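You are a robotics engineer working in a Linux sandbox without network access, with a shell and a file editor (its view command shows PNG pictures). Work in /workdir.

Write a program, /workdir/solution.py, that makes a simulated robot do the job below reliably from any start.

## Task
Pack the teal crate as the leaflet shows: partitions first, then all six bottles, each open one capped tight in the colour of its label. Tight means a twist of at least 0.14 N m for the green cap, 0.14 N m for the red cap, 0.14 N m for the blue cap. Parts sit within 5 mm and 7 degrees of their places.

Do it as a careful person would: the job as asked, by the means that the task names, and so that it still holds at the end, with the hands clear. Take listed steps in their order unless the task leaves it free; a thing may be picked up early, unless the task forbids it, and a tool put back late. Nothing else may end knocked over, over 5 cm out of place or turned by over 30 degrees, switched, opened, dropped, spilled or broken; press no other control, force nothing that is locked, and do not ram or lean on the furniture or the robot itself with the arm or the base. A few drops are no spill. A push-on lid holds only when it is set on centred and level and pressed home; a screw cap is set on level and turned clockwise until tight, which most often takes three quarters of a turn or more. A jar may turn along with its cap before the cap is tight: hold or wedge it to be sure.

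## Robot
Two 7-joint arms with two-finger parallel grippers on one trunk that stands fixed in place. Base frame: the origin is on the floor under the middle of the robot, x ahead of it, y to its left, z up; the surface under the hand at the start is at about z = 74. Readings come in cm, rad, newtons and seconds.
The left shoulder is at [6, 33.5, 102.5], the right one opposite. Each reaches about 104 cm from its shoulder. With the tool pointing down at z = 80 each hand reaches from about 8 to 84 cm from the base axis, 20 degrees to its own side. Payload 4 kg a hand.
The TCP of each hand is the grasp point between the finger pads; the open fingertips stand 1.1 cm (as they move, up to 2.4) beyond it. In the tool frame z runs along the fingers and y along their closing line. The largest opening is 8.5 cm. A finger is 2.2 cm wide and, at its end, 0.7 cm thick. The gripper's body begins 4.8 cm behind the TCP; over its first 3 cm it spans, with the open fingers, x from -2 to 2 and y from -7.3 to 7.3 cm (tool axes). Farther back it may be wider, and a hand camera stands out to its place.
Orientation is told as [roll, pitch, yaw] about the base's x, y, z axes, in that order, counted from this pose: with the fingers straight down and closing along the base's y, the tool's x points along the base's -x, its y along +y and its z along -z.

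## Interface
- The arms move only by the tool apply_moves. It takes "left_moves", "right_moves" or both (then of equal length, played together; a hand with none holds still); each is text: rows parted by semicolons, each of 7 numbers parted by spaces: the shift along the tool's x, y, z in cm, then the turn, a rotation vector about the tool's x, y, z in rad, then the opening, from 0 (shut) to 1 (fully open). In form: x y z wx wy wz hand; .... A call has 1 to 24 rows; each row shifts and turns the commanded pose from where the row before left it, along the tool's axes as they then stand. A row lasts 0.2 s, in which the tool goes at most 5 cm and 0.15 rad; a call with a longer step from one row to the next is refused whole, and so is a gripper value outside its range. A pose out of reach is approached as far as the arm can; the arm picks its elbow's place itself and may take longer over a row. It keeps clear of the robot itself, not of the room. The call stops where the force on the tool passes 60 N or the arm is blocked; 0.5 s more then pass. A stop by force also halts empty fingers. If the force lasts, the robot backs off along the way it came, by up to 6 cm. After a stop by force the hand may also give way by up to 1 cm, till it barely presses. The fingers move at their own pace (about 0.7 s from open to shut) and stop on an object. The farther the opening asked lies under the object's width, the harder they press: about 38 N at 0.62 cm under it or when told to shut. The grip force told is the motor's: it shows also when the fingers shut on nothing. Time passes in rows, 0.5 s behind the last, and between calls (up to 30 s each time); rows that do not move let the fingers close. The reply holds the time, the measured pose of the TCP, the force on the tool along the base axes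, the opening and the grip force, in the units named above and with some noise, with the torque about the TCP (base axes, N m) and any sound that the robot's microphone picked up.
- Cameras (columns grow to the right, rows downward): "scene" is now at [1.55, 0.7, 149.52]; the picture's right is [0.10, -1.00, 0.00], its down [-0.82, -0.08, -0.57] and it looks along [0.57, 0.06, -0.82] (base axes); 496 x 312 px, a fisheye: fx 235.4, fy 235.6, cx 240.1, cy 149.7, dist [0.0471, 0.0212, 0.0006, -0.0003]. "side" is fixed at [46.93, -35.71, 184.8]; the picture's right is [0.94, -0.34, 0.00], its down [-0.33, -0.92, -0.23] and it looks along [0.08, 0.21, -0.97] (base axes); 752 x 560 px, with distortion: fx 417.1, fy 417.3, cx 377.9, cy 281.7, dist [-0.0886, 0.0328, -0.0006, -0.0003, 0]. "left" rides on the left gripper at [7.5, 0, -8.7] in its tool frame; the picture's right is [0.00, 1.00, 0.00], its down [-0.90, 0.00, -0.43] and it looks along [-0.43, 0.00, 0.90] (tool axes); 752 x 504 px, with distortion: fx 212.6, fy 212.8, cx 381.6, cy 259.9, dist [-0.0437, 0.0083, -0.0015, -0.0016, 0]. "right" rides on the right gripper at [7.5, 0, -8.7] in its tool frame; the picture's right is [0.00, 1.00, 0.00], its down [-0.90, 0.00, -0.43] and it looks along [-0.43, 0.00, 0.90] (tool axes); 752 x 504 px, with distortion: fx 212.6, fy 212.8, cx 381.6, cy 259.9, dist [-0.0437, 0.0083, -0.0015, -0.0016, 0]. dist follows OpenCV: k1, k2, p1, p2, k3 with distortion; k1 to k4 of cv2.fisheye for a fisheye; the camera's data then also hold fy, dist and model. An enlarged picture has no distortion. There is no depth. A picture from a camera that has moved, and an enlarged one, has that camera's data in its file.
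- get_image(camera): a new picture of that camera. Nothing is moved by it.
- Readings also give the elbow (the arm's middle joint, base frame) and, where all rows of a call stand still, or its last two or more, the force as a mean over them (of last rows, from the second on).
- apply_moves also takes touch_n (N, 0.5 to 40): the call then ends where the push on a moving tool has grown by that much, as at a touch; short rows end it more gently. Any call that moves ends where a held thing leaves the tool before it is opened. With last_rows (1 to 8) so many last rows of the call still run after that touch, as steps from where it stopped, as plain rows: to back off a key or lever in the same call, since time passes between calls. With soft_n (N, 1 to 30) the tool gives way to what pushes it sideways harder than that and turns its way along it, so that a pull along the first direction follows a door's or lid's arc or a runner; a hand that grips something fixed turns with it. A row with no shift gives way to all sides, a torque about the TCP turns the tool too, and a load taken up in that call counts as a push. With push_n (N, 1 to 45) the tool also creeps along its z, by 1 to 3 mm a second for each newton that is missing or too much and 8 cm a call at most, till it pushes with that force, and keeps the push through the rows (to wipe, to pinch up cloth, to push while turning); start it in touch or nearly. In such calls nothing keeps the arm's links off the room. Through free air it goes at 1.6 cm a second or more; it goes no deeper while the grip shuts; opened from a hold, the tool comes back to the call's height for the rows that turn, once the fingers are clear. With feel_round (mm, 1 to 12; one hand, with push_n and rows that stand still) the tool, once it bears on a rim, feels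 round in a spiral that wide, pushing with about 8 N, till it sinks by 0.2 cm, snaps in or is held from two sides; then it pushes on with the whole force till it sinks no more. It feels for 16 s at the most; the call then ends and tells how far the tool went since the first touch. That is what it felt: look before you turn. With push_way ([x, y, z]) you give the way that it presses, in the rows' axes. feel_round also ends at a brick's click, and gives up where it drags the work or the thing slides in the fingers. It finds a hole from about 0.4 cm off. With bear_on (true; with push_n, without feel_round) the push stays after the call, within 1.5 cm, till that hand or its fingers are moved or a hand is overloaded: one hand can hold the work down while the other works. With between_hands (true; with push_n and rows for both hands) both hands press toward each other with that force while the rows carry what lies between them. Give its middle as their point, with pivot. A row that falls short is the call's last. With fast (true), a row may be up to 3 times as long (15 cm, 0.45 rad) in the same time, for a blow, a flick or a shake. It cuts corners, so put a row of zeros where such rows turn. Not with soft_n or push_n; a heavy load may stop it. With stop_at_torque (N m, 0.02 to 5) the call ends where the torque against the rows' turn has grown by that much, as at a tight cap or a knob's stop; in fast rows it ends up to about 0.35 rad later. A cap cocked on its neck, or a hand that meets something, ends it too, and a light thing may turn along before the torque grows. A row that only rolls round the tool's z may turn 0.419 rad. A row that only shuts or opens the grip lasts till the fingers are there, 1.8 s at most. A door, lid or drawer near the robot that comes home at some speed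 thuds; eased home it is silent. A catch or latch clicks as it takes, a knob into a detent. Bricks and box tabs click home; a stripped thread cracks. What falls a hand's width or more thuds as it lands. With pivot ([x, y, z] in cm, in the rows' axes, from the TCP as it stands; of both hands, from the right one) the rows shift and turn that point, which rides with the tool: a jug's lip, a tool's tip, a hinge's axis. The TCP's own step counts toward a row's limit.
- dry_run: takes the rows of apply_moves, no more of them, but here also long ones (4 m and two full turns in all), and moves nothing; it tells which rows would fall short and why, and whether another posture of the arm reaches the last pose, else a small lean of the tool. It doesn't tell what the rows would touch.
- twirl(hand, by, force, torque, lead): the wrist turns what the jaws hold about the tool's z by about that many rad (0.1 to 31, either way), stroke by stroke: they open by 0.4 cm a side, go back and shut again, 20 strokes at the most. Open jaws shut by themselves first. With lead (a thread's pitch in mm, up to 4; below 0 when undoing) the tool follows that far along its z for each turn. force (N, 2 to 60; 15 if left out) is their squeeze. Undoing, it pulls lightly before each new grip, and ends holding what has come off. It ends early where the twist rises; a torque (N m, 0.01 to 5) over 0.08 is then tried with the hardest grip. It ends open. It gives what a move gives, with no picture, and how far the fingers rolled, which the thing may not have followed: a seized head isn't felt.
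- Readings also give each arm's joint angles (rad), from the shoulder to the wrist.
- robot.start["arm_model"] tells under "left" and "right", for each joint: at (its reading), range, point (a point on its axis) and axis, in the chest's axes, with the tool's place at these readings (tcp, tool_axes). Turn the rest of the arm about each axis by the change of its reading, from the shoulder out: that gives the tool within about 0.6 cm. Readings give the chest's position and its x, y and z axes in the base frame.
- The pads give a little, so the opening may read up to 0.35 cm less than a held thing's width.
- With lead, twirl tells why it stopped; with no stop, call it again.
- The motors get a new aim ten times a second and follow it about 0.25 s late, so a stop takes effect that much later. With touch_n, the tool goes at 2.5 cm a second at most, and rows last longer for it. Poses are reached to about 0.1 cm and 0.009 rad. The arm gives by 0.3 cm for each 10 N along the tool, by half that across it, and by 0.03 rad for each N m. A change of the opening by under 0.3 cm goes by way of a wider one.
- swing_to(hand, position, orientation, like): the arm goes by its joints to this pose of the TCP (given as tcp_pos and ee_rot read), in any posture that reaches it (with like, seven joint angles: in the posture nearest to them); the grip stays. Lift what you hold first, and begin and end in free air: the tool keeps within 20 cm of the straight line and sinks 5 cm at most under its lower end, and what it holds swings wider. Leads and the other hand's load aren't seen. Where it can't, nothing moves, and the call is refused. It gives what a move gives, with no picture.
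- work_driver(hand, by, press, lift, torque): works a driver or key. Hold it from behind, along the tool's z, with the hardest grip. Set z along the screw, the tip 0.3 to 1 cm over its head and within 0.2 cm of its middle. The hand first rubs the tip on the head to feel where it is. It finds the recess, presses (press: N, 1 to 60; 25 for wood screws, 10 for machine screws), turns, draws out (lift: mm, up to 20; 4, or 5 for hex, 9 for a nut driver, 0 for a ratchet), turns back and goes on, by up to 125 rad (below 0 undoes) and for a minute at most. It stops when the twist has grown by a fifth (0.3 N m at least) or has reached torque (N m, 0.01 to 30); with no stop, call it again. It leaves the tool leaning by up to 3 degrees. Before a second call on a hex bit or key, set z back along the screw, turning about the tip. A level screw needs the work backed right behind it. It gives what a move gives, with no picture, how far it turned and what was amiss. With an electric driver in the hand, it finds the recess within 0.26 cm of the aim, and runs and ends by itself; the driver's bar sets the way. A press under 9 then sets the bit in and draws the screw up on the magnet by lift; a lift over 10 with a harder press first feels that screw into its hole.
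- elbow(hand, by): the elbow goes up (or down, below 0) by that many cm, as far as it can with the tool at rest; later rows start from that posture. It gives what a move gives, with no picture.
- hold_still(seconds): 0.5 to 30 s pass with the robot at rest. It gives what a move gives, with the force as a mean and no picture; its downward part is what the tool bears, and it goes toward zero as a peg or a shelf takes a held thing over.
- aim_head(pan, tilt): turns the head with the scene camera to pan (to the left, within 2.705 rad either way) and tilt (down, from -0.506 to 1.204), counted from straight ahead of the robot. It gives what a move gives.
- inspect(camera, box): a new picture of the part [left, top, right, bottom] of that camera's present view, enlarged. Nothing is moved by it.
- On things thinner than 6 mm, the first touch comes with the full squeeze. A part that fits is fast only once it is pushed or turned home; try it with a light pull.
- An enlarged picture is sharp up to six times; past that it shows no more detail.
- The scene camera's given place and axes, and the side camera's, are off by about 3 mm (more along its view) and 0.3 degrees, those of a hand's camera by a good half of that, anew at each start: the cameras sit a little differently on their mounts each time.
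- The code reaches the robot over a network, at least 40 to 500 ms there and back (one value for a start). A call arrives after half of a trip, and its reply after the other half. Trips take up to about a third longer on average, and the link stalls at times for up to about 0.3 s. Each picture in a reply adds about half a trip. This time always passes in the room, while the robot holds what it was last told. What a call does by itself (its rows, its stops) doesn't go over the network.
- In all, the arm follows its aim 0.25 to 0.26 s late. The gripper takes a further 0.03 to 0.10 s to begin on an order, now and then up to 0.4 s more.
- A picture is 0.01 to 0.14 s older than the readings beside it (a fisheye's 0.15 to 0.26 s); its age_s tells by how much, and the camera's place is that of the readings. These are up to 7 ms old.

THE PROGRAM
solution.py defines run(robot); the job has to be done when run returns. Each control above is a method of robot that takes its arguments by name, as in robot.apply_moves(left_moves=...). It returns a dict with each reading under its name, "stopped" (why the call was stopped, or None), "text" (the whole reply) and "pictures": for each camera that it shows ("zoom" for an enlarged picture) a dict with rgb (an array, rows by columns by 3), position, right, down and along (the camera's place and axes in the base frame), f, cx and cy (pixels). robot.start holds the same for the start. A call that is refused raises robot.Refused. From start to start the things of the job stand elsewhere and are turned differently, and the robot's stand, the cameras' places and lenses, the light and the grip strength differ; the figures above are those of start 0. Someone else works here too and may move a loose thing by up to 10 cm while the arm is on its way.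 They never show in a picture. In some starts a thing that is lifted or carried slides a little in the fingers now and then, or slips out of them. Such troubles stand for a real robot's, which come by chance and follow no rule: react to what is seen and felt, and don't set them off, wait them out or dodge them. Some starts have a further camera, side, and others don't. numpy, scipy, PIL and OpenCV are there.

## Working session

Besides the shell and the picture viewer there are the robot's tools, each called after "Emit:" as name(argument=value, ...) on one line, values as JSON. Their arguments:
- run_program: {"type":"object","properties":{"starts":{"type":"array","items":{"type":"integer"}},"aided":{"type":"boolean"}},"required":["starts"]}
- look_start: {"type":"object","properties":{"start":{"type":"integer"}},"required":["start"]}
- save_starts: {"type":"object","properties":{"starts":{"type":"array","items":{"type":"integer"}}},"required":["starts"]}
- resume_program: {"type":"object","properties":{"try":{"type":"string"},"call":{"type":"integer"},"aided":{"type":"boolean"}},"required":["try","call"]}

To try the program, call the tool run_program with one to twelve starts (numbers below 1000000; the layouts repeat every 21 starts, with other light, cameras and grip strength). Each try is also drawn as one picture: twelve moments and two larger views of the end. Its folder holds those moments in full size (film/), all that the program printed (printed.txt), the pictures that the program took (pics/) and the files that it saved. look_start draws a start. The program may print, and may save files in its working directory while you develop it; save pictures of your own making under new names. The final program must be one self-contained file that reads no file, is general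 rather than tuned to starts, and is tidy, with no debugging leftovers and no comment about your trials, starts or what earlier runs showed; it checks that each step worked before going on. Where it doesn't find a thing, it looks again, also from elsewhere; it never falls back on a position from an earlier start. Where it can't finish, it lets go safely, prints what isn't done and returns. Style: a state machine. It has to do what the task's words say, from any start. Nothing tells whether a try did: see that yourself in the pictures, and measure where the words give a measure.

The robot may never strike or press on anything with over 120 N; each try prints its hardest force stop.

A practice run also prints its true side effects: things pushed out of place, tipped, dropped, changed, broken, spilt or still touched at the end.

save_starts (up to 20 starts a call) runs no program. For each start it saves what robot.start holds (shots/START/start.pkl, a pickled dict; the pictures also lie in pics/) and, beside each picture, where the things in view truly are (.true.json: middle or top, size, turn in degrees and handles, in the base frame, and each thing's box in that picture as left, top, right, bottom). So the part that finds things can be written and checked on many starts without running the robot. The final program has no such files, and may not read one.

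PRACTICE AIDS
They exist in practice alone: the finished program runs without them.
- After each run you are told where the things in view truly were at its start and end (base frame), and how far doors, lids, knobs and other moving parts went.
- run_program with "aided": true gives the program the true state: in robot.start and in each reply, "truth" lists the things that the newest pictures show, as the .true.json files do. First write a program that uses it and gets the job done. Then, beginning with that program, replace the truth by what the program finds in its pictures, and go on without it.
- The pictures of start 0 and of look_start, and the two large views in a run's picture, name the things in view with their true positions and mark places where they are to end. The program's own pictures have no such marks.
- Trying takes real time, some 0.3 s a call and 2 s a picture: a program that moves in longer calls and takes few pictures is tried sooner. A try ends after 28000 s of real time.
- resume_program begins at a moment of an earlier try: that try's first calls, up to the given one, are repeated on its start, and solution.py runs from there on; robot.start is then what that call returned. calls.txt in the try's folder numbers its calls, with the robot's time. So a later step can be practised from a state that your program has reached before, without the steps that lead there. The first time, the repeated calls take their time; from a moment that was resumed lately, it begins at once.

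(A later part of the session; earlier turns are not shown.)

Emit:
run_program(starts=[63,64,65,66,67,68,69,70,71,72,73], aided=true)

```text
start 63: the program ran to its end; ended at 3357 s after 2309 calls; force stops 0; side effects: none; picture: runs/019_start63/film.png
truly, at the start (base frame, cm): refill crate middle [55.8, -3.1, 77.4], turned 141.0 degrees; long partition middle [75.5, 20.3, 77.6], turned -70.0 degrees; short partition middle [67.7, 19.6, 77.6], turned -70.0 degrees; short partition middle [72.6, 17.1, 77.6], turned -70.0 degrees; ketchup bottle middle [60.2, 41.1, 81.2], turned 128.0 degrees; fish sauce bottle middle [54.9, -24.5, 81.2], turned 137.0 degrees; chilli sauce bottle middle [51.1, 17.9, 81.2], turned -31.0 degrees; vinegar bottle middle [84.9, -32.2, 81.0], turned -37.0 degrees; soy sauce bottle middle [73.0, 2.9, 81.0], turned -70.0 degrees; cooking oil bottle middle [68.8, -50.3, 81.0], turned 22.0 degrees; green cap middle [62.3, -44.9, 74.8], turned -9.0 degrees; red cap middle [49.7, -37.0, 74.8], turned 55.0 degrees; blue cap middle [71.3, -4.7, 74.8], turned -30.0 degrees; partition holder middle [72.0, 19.0, 75.0], turned -70.0 degrees
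truly, at the end (base frame, cm): refill crate middle [55.8, -2.9, 77.4], turned 140.0 degrees; long partition middle [55.8, -2.8, 77.5], turned -40.0 degrees; short partition middle [57.8, -4.5, 77.5], turned -130.0 degrees; short partition middle [53.7, -1.0, 77.5], turned -130.0 degrees; ketchup bottle middle [53.4, 2.7, 81.7], turned 128.0 degrees; fish sauce bottle middle [57.4, -0.7, 81.7], turned 130.0 degrees; chilli sauce bottle middle [61.7, -4.4, 81.7], turned -32.0 degrees; vinegar bottle middle [50.1, -1.3, 81.5], turned 94.0 degrees; soy sauce bottle middle [54.3, -4.9, 81.5], turned 57.0 degrees; cooking oil bottle middle [58.5, -8.3, 81.5], turned 148.0 degrees; green cap middle [50.1, -1.3, 88.0], turned -23.0 degrees; red cap middle [54.3, -4.9, 88.0], turned 50.0 degrees; blue cap middle [58.5, -8.3, 88.0], turned -5.0 degrees
Trouble with the fish sauce bottle: it slipped out of the fingers
Trouble with the red cap: it does not show in its place
Trouble with the red cap: it is nowhere to be seen
Trouble with the red cap: the red cap is not where it was
Trouble with the green cap: it does not get tight
Trouble with the green cap: it does not get tight
Trouble with the green cap: it does not get tight
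Trouble with the green cap: it does not get tight
Trouble with the green cap: it does not get tight
Trouble with the green cap: it does not get tight
Not done: the green cap is not tight; the red cap is not tight; the blue cap is not tight

start 64: the program ran to its end; ended at 3976 s after 2580 calls; force stops 0; side effects: none; picture: runs/019_start64/film.png
truly, at the start (base frame, cm): refill crate middle [55.7, 3.5, 77.4], turned -172.0 degrees; long partition middle [69.0, 28.9, 77.6], turned -78.0 degrees; short partition middle [61.2, 29.3, 77.6], turned -78.0 degrees; short partition middle [65.7, 26.2, 77.6], turned -78.0 degrees; ketchup bottle middle [47.7, 44.5, 81.2], turned -157.0 degrees; fish sauce bottle middle [47.9, 30.7, 81.2], turned 75.0 degrees; chilli sauce bottle middle [60.3, 48.7, 81.2], turned 154.0 degrees; vinegar bottle middle [56.8, -8.7, 81.0], turned -159.0 degrees; soy sauce bottle middle [54.6, -25.4, 81.0], turned 105.0 degrees; cooking oil bottle middle [49.3, -15.2, 81.0], turned 79.0 degrees; green cap middle [66.7, -8.0, 74.8], turned -23.0 degrees; red cap middle [74.4, -12.3, 74.8], turned -42.0 degrees; blue cap middle [73.0, -29.2, 74.8], turned 132.0 degrees; partition holder middle [65.3, 28.1, 75.0], turned -78.0 degrees; leaflet middle [90.7, 0.4, 87.3], turned -86.0 degrees
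truly, at the end (base frame, cm): refill crate middle [55.8, 3.5, 77.4], turned -173.0 degrees; long partition middle [55.8, 3.4, 77.5], turned 7.0 degrees; short partition middle [58.5, 3.8, 77.5], turned -83.0 degrees; short partition middle [53.2, 3.1, 77.5], turned -83.0 degrees; ketchup bottle middle [61.5, 1.5, 81.7], turned -157.0 degrees; fish sauce bottle middle [56.2, 0.7, 81.7], turned 75.0 degrees; chilli sauce bottle middle [50.8, 0.0, 81.7], turned 154.0 degrees; vinegar bottle middle [60.8, 6.7, 81.5], turned -46.0 degrees; soy sauce bottle middle [55.7, 6.0, 81.5], turned -148.0 degrees; cooking oil bottle middle [50.4, 5.2, 81.5], turned -151.0 degrees; green cap middle [60.8, 6.7, 88.0], turned -68.0 degrees; red cap middle [55.7, 6.0, 88.0], turned -110.0 degrees; blue cap middle [50.4, 5.2, 88.0], turned 79.0 degrees
Trouble with the ketchup bottle: the ketchup bottle is not where it was
Trouble with the green cap: the right hand did not get through: stopped in row 12 (right hand): the held thing left the tool; the commanded pose is now the measured one
Trouble with the green cap: it does not get tight
Trouble with the red cap: it does not get tight
Trouble with the red cap: it does not get tight
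Trouble with the red cap: it does not get tight
The crate is packed and the caps are tight.

start 65: the program ran to its end; ended at 1276 s after 816 calls; force stops 0; side effects: none; picture: runs/019_start65/film.png
truly, at the start (base frame, cm): refill crate middle [67.9, -2.0, 77.4], turned 170.0 degrees; long partition middle [72.6, 16.9, 77.6], turned -104.0 degrees; short partition middle [65.7, 20.7, 77.6], turned -104.0 degrees; short partition middle [68.4, 15.9, 77.6], turned -104.0 degrees; ketchup bottle middle [76.0, 37.9, 81.2], turned 27.0 degrees; fish sauce bottle middle [52.5, 20.3, 81.2], turned 46.0 degrees; chilli sauce bottle middle [54.3, 34.3, 81.2], turned -7.0 degrees; vinegar bottle middle [57.2, -53.6, 81.0], turned -36.0 degrees; soy sauce bottle middle [75.9, -22.5, 81.0], turned -3.0 degrees; cooking oil bottle middle [66.2, -41.0, 81.0], turned -145.0 degrees; green cap middle [46.3, -32.0, 74.8], turned -6.0 degrees; red cap middle [57.6, -39.6, 74.8], turned 29.0 degrees; blue cap middle [79.5, -38.3, 74.8], turned 67.0 degrees; partition holder middle [68.9, 17.8, 75.0], turned -104.0 degrees
truly, at the end (base frame, cm): refill crate middle [67.8, -2.0, 77.4], turned 170.0 degrees; long partition middle [67.8, -2.0, 77.5], turned 170.0 degrees; short partition middle [65.2, -1.6, 77.5], turned -100.0 degrees; short partition middle [70.4, -2.4, 77.5], turned -100.0 degrees; ketchup bottle middle [63.0, 1.5, 81.7], turned 26.0 degrees; fish sauce bottle middle [68.2, 0.7, 81.7], turned 46.0 degrees; chilli sauce bottle middle [73.7, -0.3, 81.7], turned -22.0 degrees; vinegar bottle middle [62.3, -4.0, 81.5], turned 91.0 degrees; soy sauce bottle middle [67.2, -4.8, 81.5], turned 140.0 degrees; cooking oil bottle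 middle [72.7, -5.3, 81.5], turned -22.0 degrees; green cap middle [62.3, -4.0, 88.0], turned -59.0 degrees; red cap middle [67.2, -4.8, 88.0], turned -24.0 degrees; blue cap middle [72.7, -5.3, 88.0], turned 40.0 degrees
Trouble with the cooking oil bottle: the cooking oil bottle is not where it was
The crate is packed and the caps are tight.

start 66: the program ran to its end; ended at 1639 s after 802 calls; force stops 0; side effects: none; picture: runs/019_start66/film.png
truly, at the start (base frame, cm): refill crate middle [67.5, -11.5, 77.4], turned -168.0 degrees; long partition middle [73.4, 14.9, 77.6], turned -89.0 degrees; short partition middle [65.8, 16.7, 77.6], turned -89.0 degrees; short partition middle [69.7, 12.8, 77.6], turned -89.0 degrees; ketchup bottle middle [58.8, 10.6, 81.2], turned -128.0 degrees; fish sauce bottle middle [49.6, -3.8, 81.2], turned -66.0 degrees; chilli sauce bottle middle [52.2, 28.9, 81.2], turned 166.0 degrees; vinegar bottle middle [68.2, -24.5, 81.0], turned 8.0 degrees; soy sauce bottle middle [51.0, -14.4, 81.0], turned -23.0 degrees; cooking oil bottle middle [59.1, -32.2, 81.0], turned 57.0 degrees; green cap middle [54.1, -54.6, 74.8], turned -40.0 degrees; red cap middle [73.9, -31.8, 74.8], turned 58.0 degrees; blue cap middle [76.2, -56.9, 74.8], turned 51.0 degrees; partition holder middle [69.6, 14.8, 75.0], turned -89.0 degrees
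truly, at the end (base frame, cm): refill crate middle [67.4, -11.5, 77.4], turned -168.0 degrees; long partition middle [67.4, -11.6, 77.5], turned 12.0 degrees; short partition middle [70.1, -11.1, 77.5], turned -78.0 degrees; short partition middle [64.8, -12.2, 77.5], turned -79.0 degrees; ketchup bottle middle [73.2, -13.1, 81.7], turned -128.0 degrees; fish sauce bottle middle [68.1, -14.2, 81.7], turned -66.0 degrees; chilli sauce bottle middle [62.7, -15.4, 81.7], turned 150.0 degrees; vinegar bottle middle [72.2, -7.7, 81.5], turned 134.0 degrees; soy sauce bottle middle [67.1, -8.8, 81.5], turned 98.0 degrees; cooking oil bottle middle [61.8, -9.8, 81.5], turned -177.0 degrees; green cap middle [72.2, -7.7, 88.0], turned -95.0 degrees; red cap middle [67.1, -8.8, 88.0], turned -2.0 degrees; blue cap middle [61.8, -9.8, 88.0], turned 27.0 degrees
The crate is packed and the caps are tight.

start 67: the program ran to its end; ended at 536 s after 254 calls; force stops 0; side effects: none; picture: runs/019_start67/film.png
truly, at the start (base frame, cm): refill crate middle [59.8, -2.6, 77.4], turned 92.0 degrees; long partition middle [75.5, 30.7, 77.6], turned -80.0 degrees; short partition middle [67.7, 31.4, 77.6], turned -80.0 degrees; short partition middle [72.1, 28.1, 77.6], turned -80.0 degrees; ketchup bottle middle [60.3, 31.6, 81.2], turned -96.0 degrees; fish sauce bottle middle [47.5, 7.9, 81.2], turned 87.0 degrees; chilli sauce bottle middle [51.9, 39.5, 81.2], turned 103.0 degrees; vinegar bottle middle [52.9, -45.7, 81.0], turned -81.0 degrees; soy sauce bottle middle [52.8, -37.9, 81.0], turned -100.0 degrees; cooking oil bottle middle [62.9, -34.3, 81.0], turned -129.0 degrees; green cap middle [71.9, -45.8, 74.8], turned -8.0 degrees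; red cap middle [63.4, -42.6, 74.8], turned 84.0 degrees; blue cap middle [51.6, -31.3, 74.8], turned 1.0 degrees
truly, at the end (base frame, cm): refill crate middle [59.9, -2.5, 77.4], turned 92.0 degrees; long partition middle [59.8, -2.5, 77.5], turned -89.0 degrees; short partition middle [59.9, -5.2, 77.5], turned 2.0 degrees; short partition middle [59.8, 0.2, 77.5], turned 2.0 degrees; ketchup bottle middle [60.3, 31.6, 81.2], turned -96.0 degrees; fish sauce bottle middle [47.5, 7.9, 81.2], turned 87.0 degrees; chilli sauce bottle middle [51.9, 39.5, 81.2], turned 103.0 degrees; vinegar bottle middle [52.9, -45.7, 81.0], turned -81.0 degrees; soy sauce bottle middle [52.8, -37.9, 81.0], turned -100.0 degrees; cooking oil bottle middle [62.9, -34.3, 81.0], turned -129.0 degrees; green cap middle [71.9, -45.8, 74.8], turned -8.0 degrees; red cap middle [63.4, -42.6, 74.8], turned 84.0 degrees; blue cap middle [51.6, -31.3, 74.8], turned 1.0 degrees
Trouble with the long partition: it slipped out of the fingers
Trouble with the ketchup bottle: the ketchup bottle is not where it was
Trouble with the ketchup bottle: the ketchup bottle is not where it was
Trouble with the ketchup bottle: the ketchup bottle is not where it was
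Trouble with the ketchup bottle: the ketchup bottle is not where it was
Trouble with the ketchup bottle: the ketchup bottle is not where it was
Trouble with the ketchup bottle: the ketchup bottle is not where it was
Not done: the ketchup bottle is not in its place; the fish sauce bottle is not in its place; the chilli sauce bottle is not in its place; the vinegar bottle is not in its place; the soy sauce bottle is not in its place; the cooking oil bottle is not in its place; the green cap is not in its place; the red cap is not in its place; the blue cap is not in its place

start 68: the program ran to its end; ended at 2732 s after 1604 calls; force stops 0; side effects: none; picture: runs/019_start68/film.png
truly, at the start (base frame, cm): refill crate middle [60.6, 1.9, 77.4], turned 33.0 degrees; long partition middle [67.5, 25.1, 77.6], turned -67.0 degrees; short partition middle [59.7, 24.0, 77.6], turned -67.0 degrees; short partition middle [64.8, 21.8, 77.6], turned -67.0 degrees; ketchup bottle middle [50.1, 32.6, 81.2], turned -50.0 degrees; fish sauce bottle middle [42.9, 8.7, 81.2], turned 73.0 degrees; chilli sauce bottle middle [46.8, 45.2, 81.2], turned -27.0 degrees; vinegar bottle middle [56.4, -18.3, 81.0], turned -176.0 degrees; soy sauce bottle middle [64.0, -32.9, 81.0], turned 68.0 degrees; cooking oil bottle middle [73.4, -14.5, 81.0], turned -71.0 degrees; green cap middle [44.5, -12.4, 74.8], turned -147.0 degrees; red cap middle [68.7, -23.5, 74.8], turned -57.0 degrees; blue cap middle [45.5, 1.0, 74.8], turned 23.0 degrees; partition holder middle [64.0, 23.6, 75.0], turned -67.0 degrees
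truly, at the end (base frame, cm): refill crate middle [60.7, 1.8, 77.4], turned 32.0 degrees; long partition middle [60.8, 1.8, 77.5], turned -148.0 degrees; short partition middle [58.5, 0.4, 77.5], turned -58.0 degrees; short partition middle [63.1, 3.3, 77.5], turned -58.0 degrees; ketchup bottle middle [66.8, 2.5, 81.7], turned -50.0 degrees; fish sauce bottle middle [62.4, -0.4, 81.7], turned 73.0 degrees; chilli sauce bottle middle [57.6, -3.4, 81.7], turned -28.0 degrees; vinegar bottle middle [63.9, 7.3, 81.5], turned -51.0 degrees; soy sauce bottle middle [59.7, 4.0, 81.5], turned -155.0 degrees; cooking oil bottle middle [55.0, 1.3, 81.5], turned 49.0 degrees; green cap middle [63.9, 7.3, 88.0], turned -159.0 degrees; red cap middle [59.7, 4.0, 88.0], turned -101.0 degrees; blue cap middle [55.0, 1.3, 88.0], turned -34.0 degrees
Trouble with the green cap: the green cap is not where it was
Trouble with the blue cap: it does not get tight
The crate is packed and the caps are tight.

start 69: the program ran to its end; ended at 1284 s after 742 calls; force stops 0; side effects: none; picture: runs/019_start69/film.png
truly, at the start (base frame, cm): refill crate middle [57.3, -8.5, 77.4], turned 18.0 degrees; long partition middle [72.9, 20.7, 77.6], turned -91.0 degrees; short partition middle [65.3, 22.9, 77.6], turned -91.0 degrees; short partition middle [69.1, 18.8, 77.6], turned -91.0 degrees; ketchup bottle middle [58.0, 15.5, 81.2], turned -94.0 degrees; fish sauce bottle middle [53.8, 6.0, 81.2], turned -81.0 degrees; chilli sauce bottle middle [60.6, 34.3, 81.2], turned -25.0 degrees; vinegar bottle middle [69.4, -49.6, 81.0], turned -75.0 degrees; soy sauce bottle middle [64.9, -23.3, 81.0], turned -10.0 degrees; cooking oil bottle middle [77.8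, -27.5, 81.0], turned -179.0 degrees; green cap middle [52.3, -40.9, 74.8], turned -42.0 degrees; red cap middle [67.1, -38.9, 74.8], turned 170.0 degrees; blue cap middle [57.2, -22.4, 74.8], turned 150.0 degrees; partition holder middle [69.1, 20.8, 75.0], turned -91.0 degrees; leaflet middle [87.2, 5.6, 87.3], turned -89.0 degrees
truly, at the end (base frame, cm): refill crate middle [57.4, -8.5, 77.4], turned 17.0 degrees; long partition middle [57.4, -8.4, 77.5], turned -163.0 degrees; short partition middle [60.1, -7.7, 77.5], turned -73.0 degrees; short partition middle [54.9, -9.3, 77.5], turned -72.0 degrees; ketchup bottle middle [63.3, -9.6, 81.7], turned -95.0 degrees; fish sauce bottle middle [58.3, -11.0, 81.7], turned -81.0 degrees; chilli sauce bottle middle [53.1, -12.6, 81.7], turned -25.0 degrees; vinegar bottle middle [61.9, -4.4, 81.5], turned 48.0 degrees; soy sauce bottle middle [56.8, -5.8, 81.5], turned 117.0 degrees; cooking oil bottle middle [51.5, -7.3, 81.5], turned -55.0 degrees; green cap middle [61.9, -4.4, 88.0], turned -84.0 degrees; red cap middle [56.8, -5.8, 88.0], turned 162.0 degrees; blue cap middle [51.5, -7.3, 88.0], turned 109.0 degrees
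Trouble with the green cap: the green cap is not where it was
The crate is packed and the caps are tight.

start 70: the program ran to its end; ended at 485 s after 222 calls; force stops 0; side effects: none; picture: runs/019_start70/film.png
truly, at the start (base frame, cm): refill crate middle [55.3, 3.1, 77.4], turned -167.0 degrees; long partition middle [80.6, 29.7, 77.6], turned -87.0 degrees; short partition middle [72.9, 31.3, 77.6], turned -87.0 degrees; short partition middle [76.9, 27.5, 77.6], turned -87.0 degrees; ketchup bottle middle [60.0, 24.9, 81.2], turned -141.0 degrees; fish sauce bottle middle [64.9, -15.2, 81.2], turned -52.0 degrees; chilli sauce bottle middle [50.6, 34.8, 81.2], turned 65.0 degrees; vinegar bottle middle [64.3, -27.6, 81.0], turned 176.0 degrees; soy sauce bottle middle [78.2, -27.7, 81.0], turned 134.0 degrees; cooking oil bottle middle [75.0, -17.7, 81.0], turned 78.0 degrees; green cap middle [54.0, -15.7, 74.8], turned 15.0 degrees; red cap middle [47.7, -28.3, 74.8], turned 92.0 degrees; blue cap middle [72.9, -43.7, 74.8], turned 169.0 degrees
truly, at the end (base frame, cm): refill crate middle [55.4, 3.1, 77.4], turned -167.0 degrees; long partition middle [55.4, 3.1, 77.5], turned -167.0 degrees; short partition middle [58.1, 3.7, 77.5], turned -77.0 degrees; short partition middle [52.8, 2.5, 77.5], turned -77.0 degrees; ketchup bottle middle [60.0, 24.9, 81.2], turned -141.0 degrees; fish sauce bottle middle [64.9, -15.2, 81.2], turned -52.0 degrees; chilli sauce bottle middle [50.6, 34.8, 81.2], turned 65.0 degrees; vinegar bottle middle [64.3, -27.6, 81.0], turned 176.0 degrees; soy sauce bottle middle [78.2, -27.7, 81.0], turned 134.0 degrees; cooking oil bottle middle [75.0, -17.7, 81.0], turned 78.0 degrees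; green cap middle [54.0, -15.7, 74.8], turned 15.0 degrees; red cap middle [47.7, -28.3, 74.8], turned 92.0 degrees; blue cap middle [72.9, -43.7, 74.8], turned 169.0 degrees
Trouble with the ketchup bottle: the ketchup bottle is not where it was
Trouble with the ketchup bottle: the ketchup bottle is not where it was
Trouble with the ketchup bottle: the ketchup bottle is not where it was
Trouble with the ketchup bottle: the ketchup bottle is not where it was
Trouble with the ketchup bottle: the ketchup bottle is not where it was
Trouble with the ketchup bottle: the ketchup bottle is not where it was
Not done: the ketchup bottle is not in its place; the fish sauce bottle is not in its place; the chilli sauce bottle is not in its place; the vinegar bottle is not in its place; the soy sauce bottle is not in its place; the cooking oil bottle is not in its place; the green cap is not in its place; the red cap is not in its place; the blue cap is not in its place

start 71: the program ran to its end; ended at 3707 s after 2703 calls; force stops 0; side effects: none; picture: runs/019_start71/film.png
truly, at the start (base frame, cm): refill crate middle [69.2, 3.3, 77.4], turned 92.0 degrees; long partition middle [78.2, 30.6, 77.6], turned -121.0 degrees; short partition middle [72.7, 36.3, 77.6], turned -121.0 degrees; short partition middle [73.9, 30.9, 77.6], turned -121.0 degrees; ketchup bottle middle [62.9, 17.9, 81.2], turned -173.0 degrees; fish sauce bottle middle [49.5, 12.0, 81.2], turned 34.0 degrees; chilli sauce bottle middle [52.0, 34.8, 81.2], turned 21.0 degrees; vinegar bottle middle [62.7, -39.1, 81.0], turned -1.0 degrees; soy sauce bottle middle [57.5, -19.5, 81.0], turned 76.0 degrees; cooking oil bottle middle [74.6, -20.5, 81.0], turned 8.0 degrees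; green cap middle [64.3, -25.5, 74.8], turned 132.0 degrees; red cap middle [55.7, -28.2, 74.8], turned 84.0 degrees; blue cap middle [51.8, 3.6, 74.8], turned 105.0 degrees; partition holder middle [75.0, 32.6, 75.0], turned -121.0 degrees
truly, at the end (base frame, cm): refill crate middle [69.1, 3.2, 77.4], turned 91.0 degrees; long partition middle [69.2, 3.2, 77.5], turned -89.0 degrees; short partition middle [69.2, 0.5, 77.5], turned -179.0 degrees; short partition middle [69.1, 6.0, 77.5], turned -179.0 degrees; ketchup bottle middle [71.7, 8.6, 81.7], turned -174.0 degrees; fish sauce bottle middle [71.7, 3.4, 81.7], turned 34.0 degrees; chilli sauce bottle middle [71.7, -2.1, 81.7], turned 21.0 degrees; vinegar bottle middle [66.3, 8.7, 81.5], turned 105.0 degrees; soy sauce bottle middle [66.4, 3.1, 81.5], turned -156.0 degrees; cooking oil bottle middle [66.3, -2.0, 81.5], turned 130.0 degrees; green cap middle [66.3, 8.7, 88.0], turned 58.0 degrees; red cap middle [66.4, 3.1, 88.0], turned 66.0 degrees; blue cap middle [66.3, -2.0, 88.0], turned 69.0 degrees
Trouble with the soy sauce bottle: the soy sauce bottle is not where it was
Trouble with the green cap: it does not get tight
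Trouble with the green cap: it does not get tight
Trouble with the green cap: it does not get tight
Trouble with the green cap: it does not get tight
Trouble with the green cap: it does not get tight
Trouble with the green cap: it does not get tight
Not done: the green cap is not tight; the red cap is not tight; the blue cap is not tight

start 72: the program ran to its end; ended at 3740 s after 2880 calls; force stops 0; side effects: none; picture: runs/019_start72/film.png
truly, at the start (base frame, cm): refill crate middle [56.1, -22.0, 77.4], turned -83.0 degrees; long partition middle [69.1, 19.1, 77.6], turned -110.0 degrees; short partition middle [62.6, 23.5, 77.6], turned -110.0 degrees; short partition middle [64.8, 18.5, 77.6], turned -110.0 degrees; ketchup bottle middle [43.8, 6.4, 81.2], turned -41.0 degrees; fish sauce bottle middle [43.5, 18.7, 81.2], turned -90.0 degrees; chilli sauce bottle middle [53.0, 15.4, 81.2], turned 103.0 degrees; vinegar bottle middle [73.4, -45.5, 81.0], turned -5.0 degrees; soy sauce bottle middle [68.7, -24.0, 81.0], turned -30.0 degrees; cooking oil bottle middle [74.0, -16.5, 81.0], turned -103.0 degrees; green cap middle [67.4, -39.8, 74.8], turned 82.0 degrees; red cap middle [58.5, -48.3, 74.8], turned -166.0 degrees; blue cap middle [45.6, -4.3, 74.8], turned -8.0 degrees; partition holder middle [65.5, 20.4, 75.0], turned -110.0 degrees
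truly, at the end (base frame, cm): refill crate middle [56.9, -21.9, 77.4], turned -88.0 degrees; long partition middle [57.0, -21.9, 77.5], turned 92.0 degrees; short partition middle [56.9, -19.1, 77.5], turned -178.0 degrees; short partition middle [57.1, -24.5, 77.5], turned -178.0 degrees; ketchup bottle middle [59.3, -16.3, 81.7], turned -42.0 degrees; fish sauce bottle middle [59.6, -21.9, 81.7], turned -90.0 degrees; chilli sauce bottle middle [59.8, -27.2, 81.7], turned 103.0 degrees; vinegar bottle middle [54.0, -16.7, 81.5], turned 105.0 degrees; soy sauce bottle middle [54.6, -22.0, 81.5], turned 96.0 degrees; cooking oil bottle middle [54.7, -27.2, 81.5], turned 25.0 degrees; green cap middle [54.0, -16.7, 88.0], turned 42.0 degrees; red cap middle [54.6, -22.0, 88.0], turned 174.0 degrees; blue cap middle [54.7, -27.2, 88.0], turned -48.0 degrees
Trouble with the ketchup bottle: the ketchup bottle is not where it was
Trouble with the ketchup bottle: it does not go into its place
Trouble with the ketchup bottle: the ketchup bottle is not where it was
Trouble with the blue cap: the right hand did not get through: stopped in row 10 (right hand): the held thing left the tool; the commanded pose is now the measured one
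Trouble with the green cap: it does not get tight
Trouble with the green cap: it does not get tight
Trouble with the green cap: it does not get tight
Trouble with the green cap: it does not get tight
Trouble with the green cap: it does not get tight
Trouble with the green cap: it does not get tight
Not done: the green cap is not tight; the red cap is not tight; the blue cap is not tight

start 73: the program ran to its end; ended at 416 s after 230 calls; force stops 0; side effects: none; picture: runs/019_start73/film.png
truly, at the start (base frame, cm): refill crate middle [62.9, 4.1, 77.4], turned 99.0 degrees; long partition middle [72.7, 34.5, 77.6], turned -102.0 degrees; short partition middle [65.7, 38.0, 77.6], turned -102.0 degrees; short partition middle [68.6, 33.3, 77.6], turned -102.0 degrees; ketchup bottle middle [54.3, 48.6, 81.2], turned 123.0 degrees; fish sauce bottle middle [47.3, 24.9, 81.2], turned -160.0 degrees; chilli sauce bottle middle [48.9, 36.6, 81.2], turned -176.0 degrees; vinegar bottle middle [45.7, -15.2, 81.0], turned 117.0 degrees; soy sauce bottle middle [48.6, -1.3, 81.0], turned 47.0 degrees; cooking oil bottle middle [70.3, -16.8, 81.0], turned -129.0 degrees; green cap middle [57.0, -34.7, 74.8], turned -103.0 degrees; red cap middle [55.9, -14.7, 74.8], turned 86.0 degrees; blue cap middle [66.9, -9.9, 74.8], turned -76.0 degrees; partition holder middle [69.0, 35.3, 75.0], turned -102.0 degrees
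truly, at the end (base frame, cm): refill crate middle [63.1, 4.1, 77.4], turned 99.0 degrees; long partition middle [63.1, 4.1, 77.5], turned -81.0 degrees; short partition middle [63.5, 1.4, 77.5], turned -172.0 degrees; short partition middle [62.7, 6.8, 77.5], turned -171.0 degrees; ketchup bottle middle [54.3, 48.6, 81.2], turned 123.0 degrees; fish sauce bottle middle [47.3, 24.9, 81.2], turned -160.0 degrees; chilli sauce bottle middle [48.9, 36.6, 81.2], turned -176.0 degrees; vinegar bottle middle [45.7, -15.2, 81.0], turned 117.0 degrees; soy sauce bottle middle [48.6, -1.3, 81.0], turned 47.0 degrees; cooking oil bottle middle [70.3, -16.8, 81.0], turned -129.0 degrees; green cap middle [57.0, -34.7, 74.8], turned -103.0 degrees; red cap middle [55.9, -14.7, 74.8], turned 86.0 degrees; blue cap middle [66.9, -9.9, 74.8], turned -76.0 degrees
Trouble with the ketchup bottle: the ketchup bottle is not where it was
Trouble with the ketchup bottle: the ketchup bottle is not where it was
Trouble with the ketchup bottle: the ketchup bottle is not where it was
Trouble with the ketchup bottle: the ketchup bottle is not where it was
Trouble with the ketchup bottle: the ketchup bottle is not where it was
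Trouble with the ketchup bottle: the ketchup bottle is not where it was
Not done: the ketchup bottle is not in its place; the fish sauce bottle is not in its place; the chilli sauce bottle is not in its place; the vinegar bottle is not in its place; the soy sauce bottle is not in its place; the cooking oil bottle is not in its place; the green cap is not in its place; the red cap is not in its place; the blue cap is not in its place
```

```bash
cd /workdir && ls && wc -l src/* dev/* && cat build.sh && cat dev/show.sh && cat tmp/fake2.txt | tail -40
```

```text
build.sh
dev
pics
runs
shots
solution.py
src
src_aided_v1
src_v2
start0
tmp
truth.py
   298 src/1_model.py
   218 src/2_arm.py
   251 src/3_sight.py
   196 src/3b_eyes.py
   294 src/4_plan.py
   463 src/5_job.py
    71 dev/aided_eyes.py
    77 dev/base0.py
    44 dev/collect.py
    59 dev/colstat.py
    22 dev/d1.py
    34 dev/dims.py
    32 dev/dims2.py
   173 dev/fake.py
    33 dev/kin_test.py
    15 dev/logs.py
    12 dev/mont.py
    15 dev/rect.py
    11 dev/s1.py
    19 dev/s2.py
    11 dev/s3.py
     3 dev/show.sh
     6 dev/sub.py
    27 dev/t2.py
    14 dev/t3.py
     9 dev/t_kin.py
    39 dev/t_plan.py
     6 dev/v1.py
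    17 dev/v10.py
     9 dev/v2.py
    39 dev/v3.py
    27 dev/v4.py
    16 dev/v5.py
    12 dev/v6.py
    10 dev/v7.py
    21 dev/v8.py
    20 dev/v9.py
    43 dev/vis.py
    32 dev/w.py
    99 dev/watch.py
  2797 total
#!/bin/sh
# ./build.sh [dev files...]
cd /workdir && cat src/1_model.py src/2_arm.py src/3_sight.py src/3b_eyes.py src/4_plan.py src/5_job.py "$@" > solution.py && python -c "import ast;ast.parse(open('solution.py').read())" && wc -l solution.py
#!/bin/sh
# show.sh run from to : the log between two robot times, short
awk -v a=$2 -v b=$3 '/^ *[0-9]+\.[0-9] c[0-9]+ /{on=($1>=a && $1<=b)} on' /workdir/runs/$1/log.txt | grep -v '^     \.\.' | grep -v choose_part | sed -e 's/the force on the tool changed by.*/touch/' -e 's/; the commanded pose.*//' -e 's/  */ /g' | cut -c1-170
Trouble with the long partition: no hand can bring it to its place
Trouble with the long partition: no hand can bring it to its place
Trouble with the long partition: no hand can bring it to its place
Not done: the long partition is not in its place; the first short partition is not in its place; the second short partition is not in its place; the ketchup bottle is not in its place; the fish sauce bottle is not in its place; the chilli sauce bottle is not in its place; the vinegar bottle is not in its place; the soy sauce bottle is not in its place; the cooking oil bottle is not in its place; the green cap is not in its place; the red cap is not in its place; the blue cap is not in its place
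  t 144 calls 37 pics 40 cpu {'calibrate': 4, 'recover': 2}
START 118 [68.89  3.25  1.74] [66.23 27.08  0.23]
   WARN cannot follow right release [65.    8.41 92.72  0.    0.28  2.36] [0.38] [2.28 0.99 2.57 0.18 2.88 0.34 1.64] t 694 release
The crate is packed and the caps are tight.
  t 1115 calls 428 pics 219 cpu {'calibrate': 4, 'approach': 19, 'grasp': 7, 'lift': 3, 'carry': 16, 'insert': 15, 'release': 3, 'screw': 16, 'hold_bottle': 7, 'take_cap': 2, 'let_go': 3}
START 119 [69.3  -2.5  -1.14] [65.15 31.38  0.15]
The crate is packed and the caps are tight.
  t 1154 calls 421 pics 237 cpu {'calibrate': 4, 'approach': 18, 'grasp': 6, 'lift': 2, 'carry': 20, 'insert': 14, 'release': 3, 'screw': 15, 'hold_bottle': 7, 'let_go': 2}
START 120 [ 67.66 -21.4    1.58] [72.81 27.98 -2.75]
The crate is packed and the caps are tight.
  t 1125 calls 423 pics 210 cpu {'calibrate': 4, 'approach': 16, 'grasp': 6, 'lift': 2, 'carry': 15, 'insert': 12, 'release': 2, 'screw': 15, 'hold_bottle': 7, 'take_cap': 2, 'let_go': 3}
START 121 [ 64.13 -14.66  -1.1 ] [71.71 28.28 -1.3 ]
The crate is packed and the caps are tight.
  t 1114 calls 422 pics 207 cpu {'calibrate': 3, 'approach': 16, 'grasp': 6, 'lift': 2, 'carry': 14, 'insert': 14, 'release': 3, 'screw': 16, 'hold_bottle': 7, 'take_cap': 2, 'let_go': 3}
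START 122 [ 67.21 -18.08   2.37] [66.14 32.63 -3.11]
   WARN hand hits right first short partition [59.93 35.36 81.   -0.19  0.69  3.05] 0.0 t 184 grasp
Trouble with the first short partition: the fingers shut to 0.0 cm
Trouble with the first short partition: the fingers shut to 0.0 cm
Trouble with the first short partition: the fingers shut to 0.0 cm
Trouble with the first short partition: the fingers shut to 0.0 cm
Trouble with the first short partition: the fingers shut to 0.0 cm
Trouble with the first short partition: the fingers shut to 0.0 cm
Not done: the first short partition is not in its place; the second short partition is not in its place; the ketchup bottle is not in its place; the fish sauce bottle is not in its place; the chilli sauce bottle is not in its place; the vinegar bottle is not in its place; the soy sauce bottle is not in its place; the cooking oil bottle is not in its place; the green cap is not in its place; the red cap is not in its place; the blue cap is not in its place
  t 498 calls 142 pics 113 cpu {'calibrate': 3, 'find_partitions': 3, 'approach': 11, 'recover': 3, 'look_in_crate': 3}
START 123 [ 64.92 -21.49   1.38] [65.77 20.34 -1.18]
   WARN hand hits left long partition [ 65.11 -20.46  80.97   0.    -0.7   -1.76] 1.050005 t 158 release
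   WARN hand hits right second short partition [ 67.07 -24.65  80.23  -0.     0.     2.96] 1.050005 t 263 release
The crate is packed and the caps are tight.
  t 1160 calls 423 pics 210 cpu {'calibrate': 4, 'approach': 18, 'grasp': 7, 'lift': 3, 'carry': 17, 'insert': 15, 'release': 3, 'screw': 17, 'hold_bottle': 7, 'take_cap': 2, 'let_go': 2}
START 124 [66.56 -1.   -0.19] [74.22 29.46 -0.38]
The crate is packed and the caps are tight.
  t 1115 calls 416 pics 204 cpu {'calibrate': 3, 'choose_side': 7, 'approach': 18, 'grasp': 6, 'lift': 3, 'carry': 16, 'insert': 15, 'release': 3, 'screw': 14, 'hold_bottle': 6, 'take_cap': 2, 'let_go': 3}
START 125 [67.63 -9.18  2.45] [65.69 18.91 -1.38]
   WARN hand hits right second short partition [ 67.32 -13.79  80.97   0.    -0.7    0.88] 1.050005 t 246 release
The crate is packed and the caps are tight.
  t 1130 calls 420 pics 228 cpu {'calibrate': 3, 'approach': 19, 'grasp': 6, 'lift': 2, 'carry': 18, 'insert': 14, 'release': 3, 'screw': 16, 'hold_bottle': 7, 'take_cap': 2, 'let_go': 3}
```

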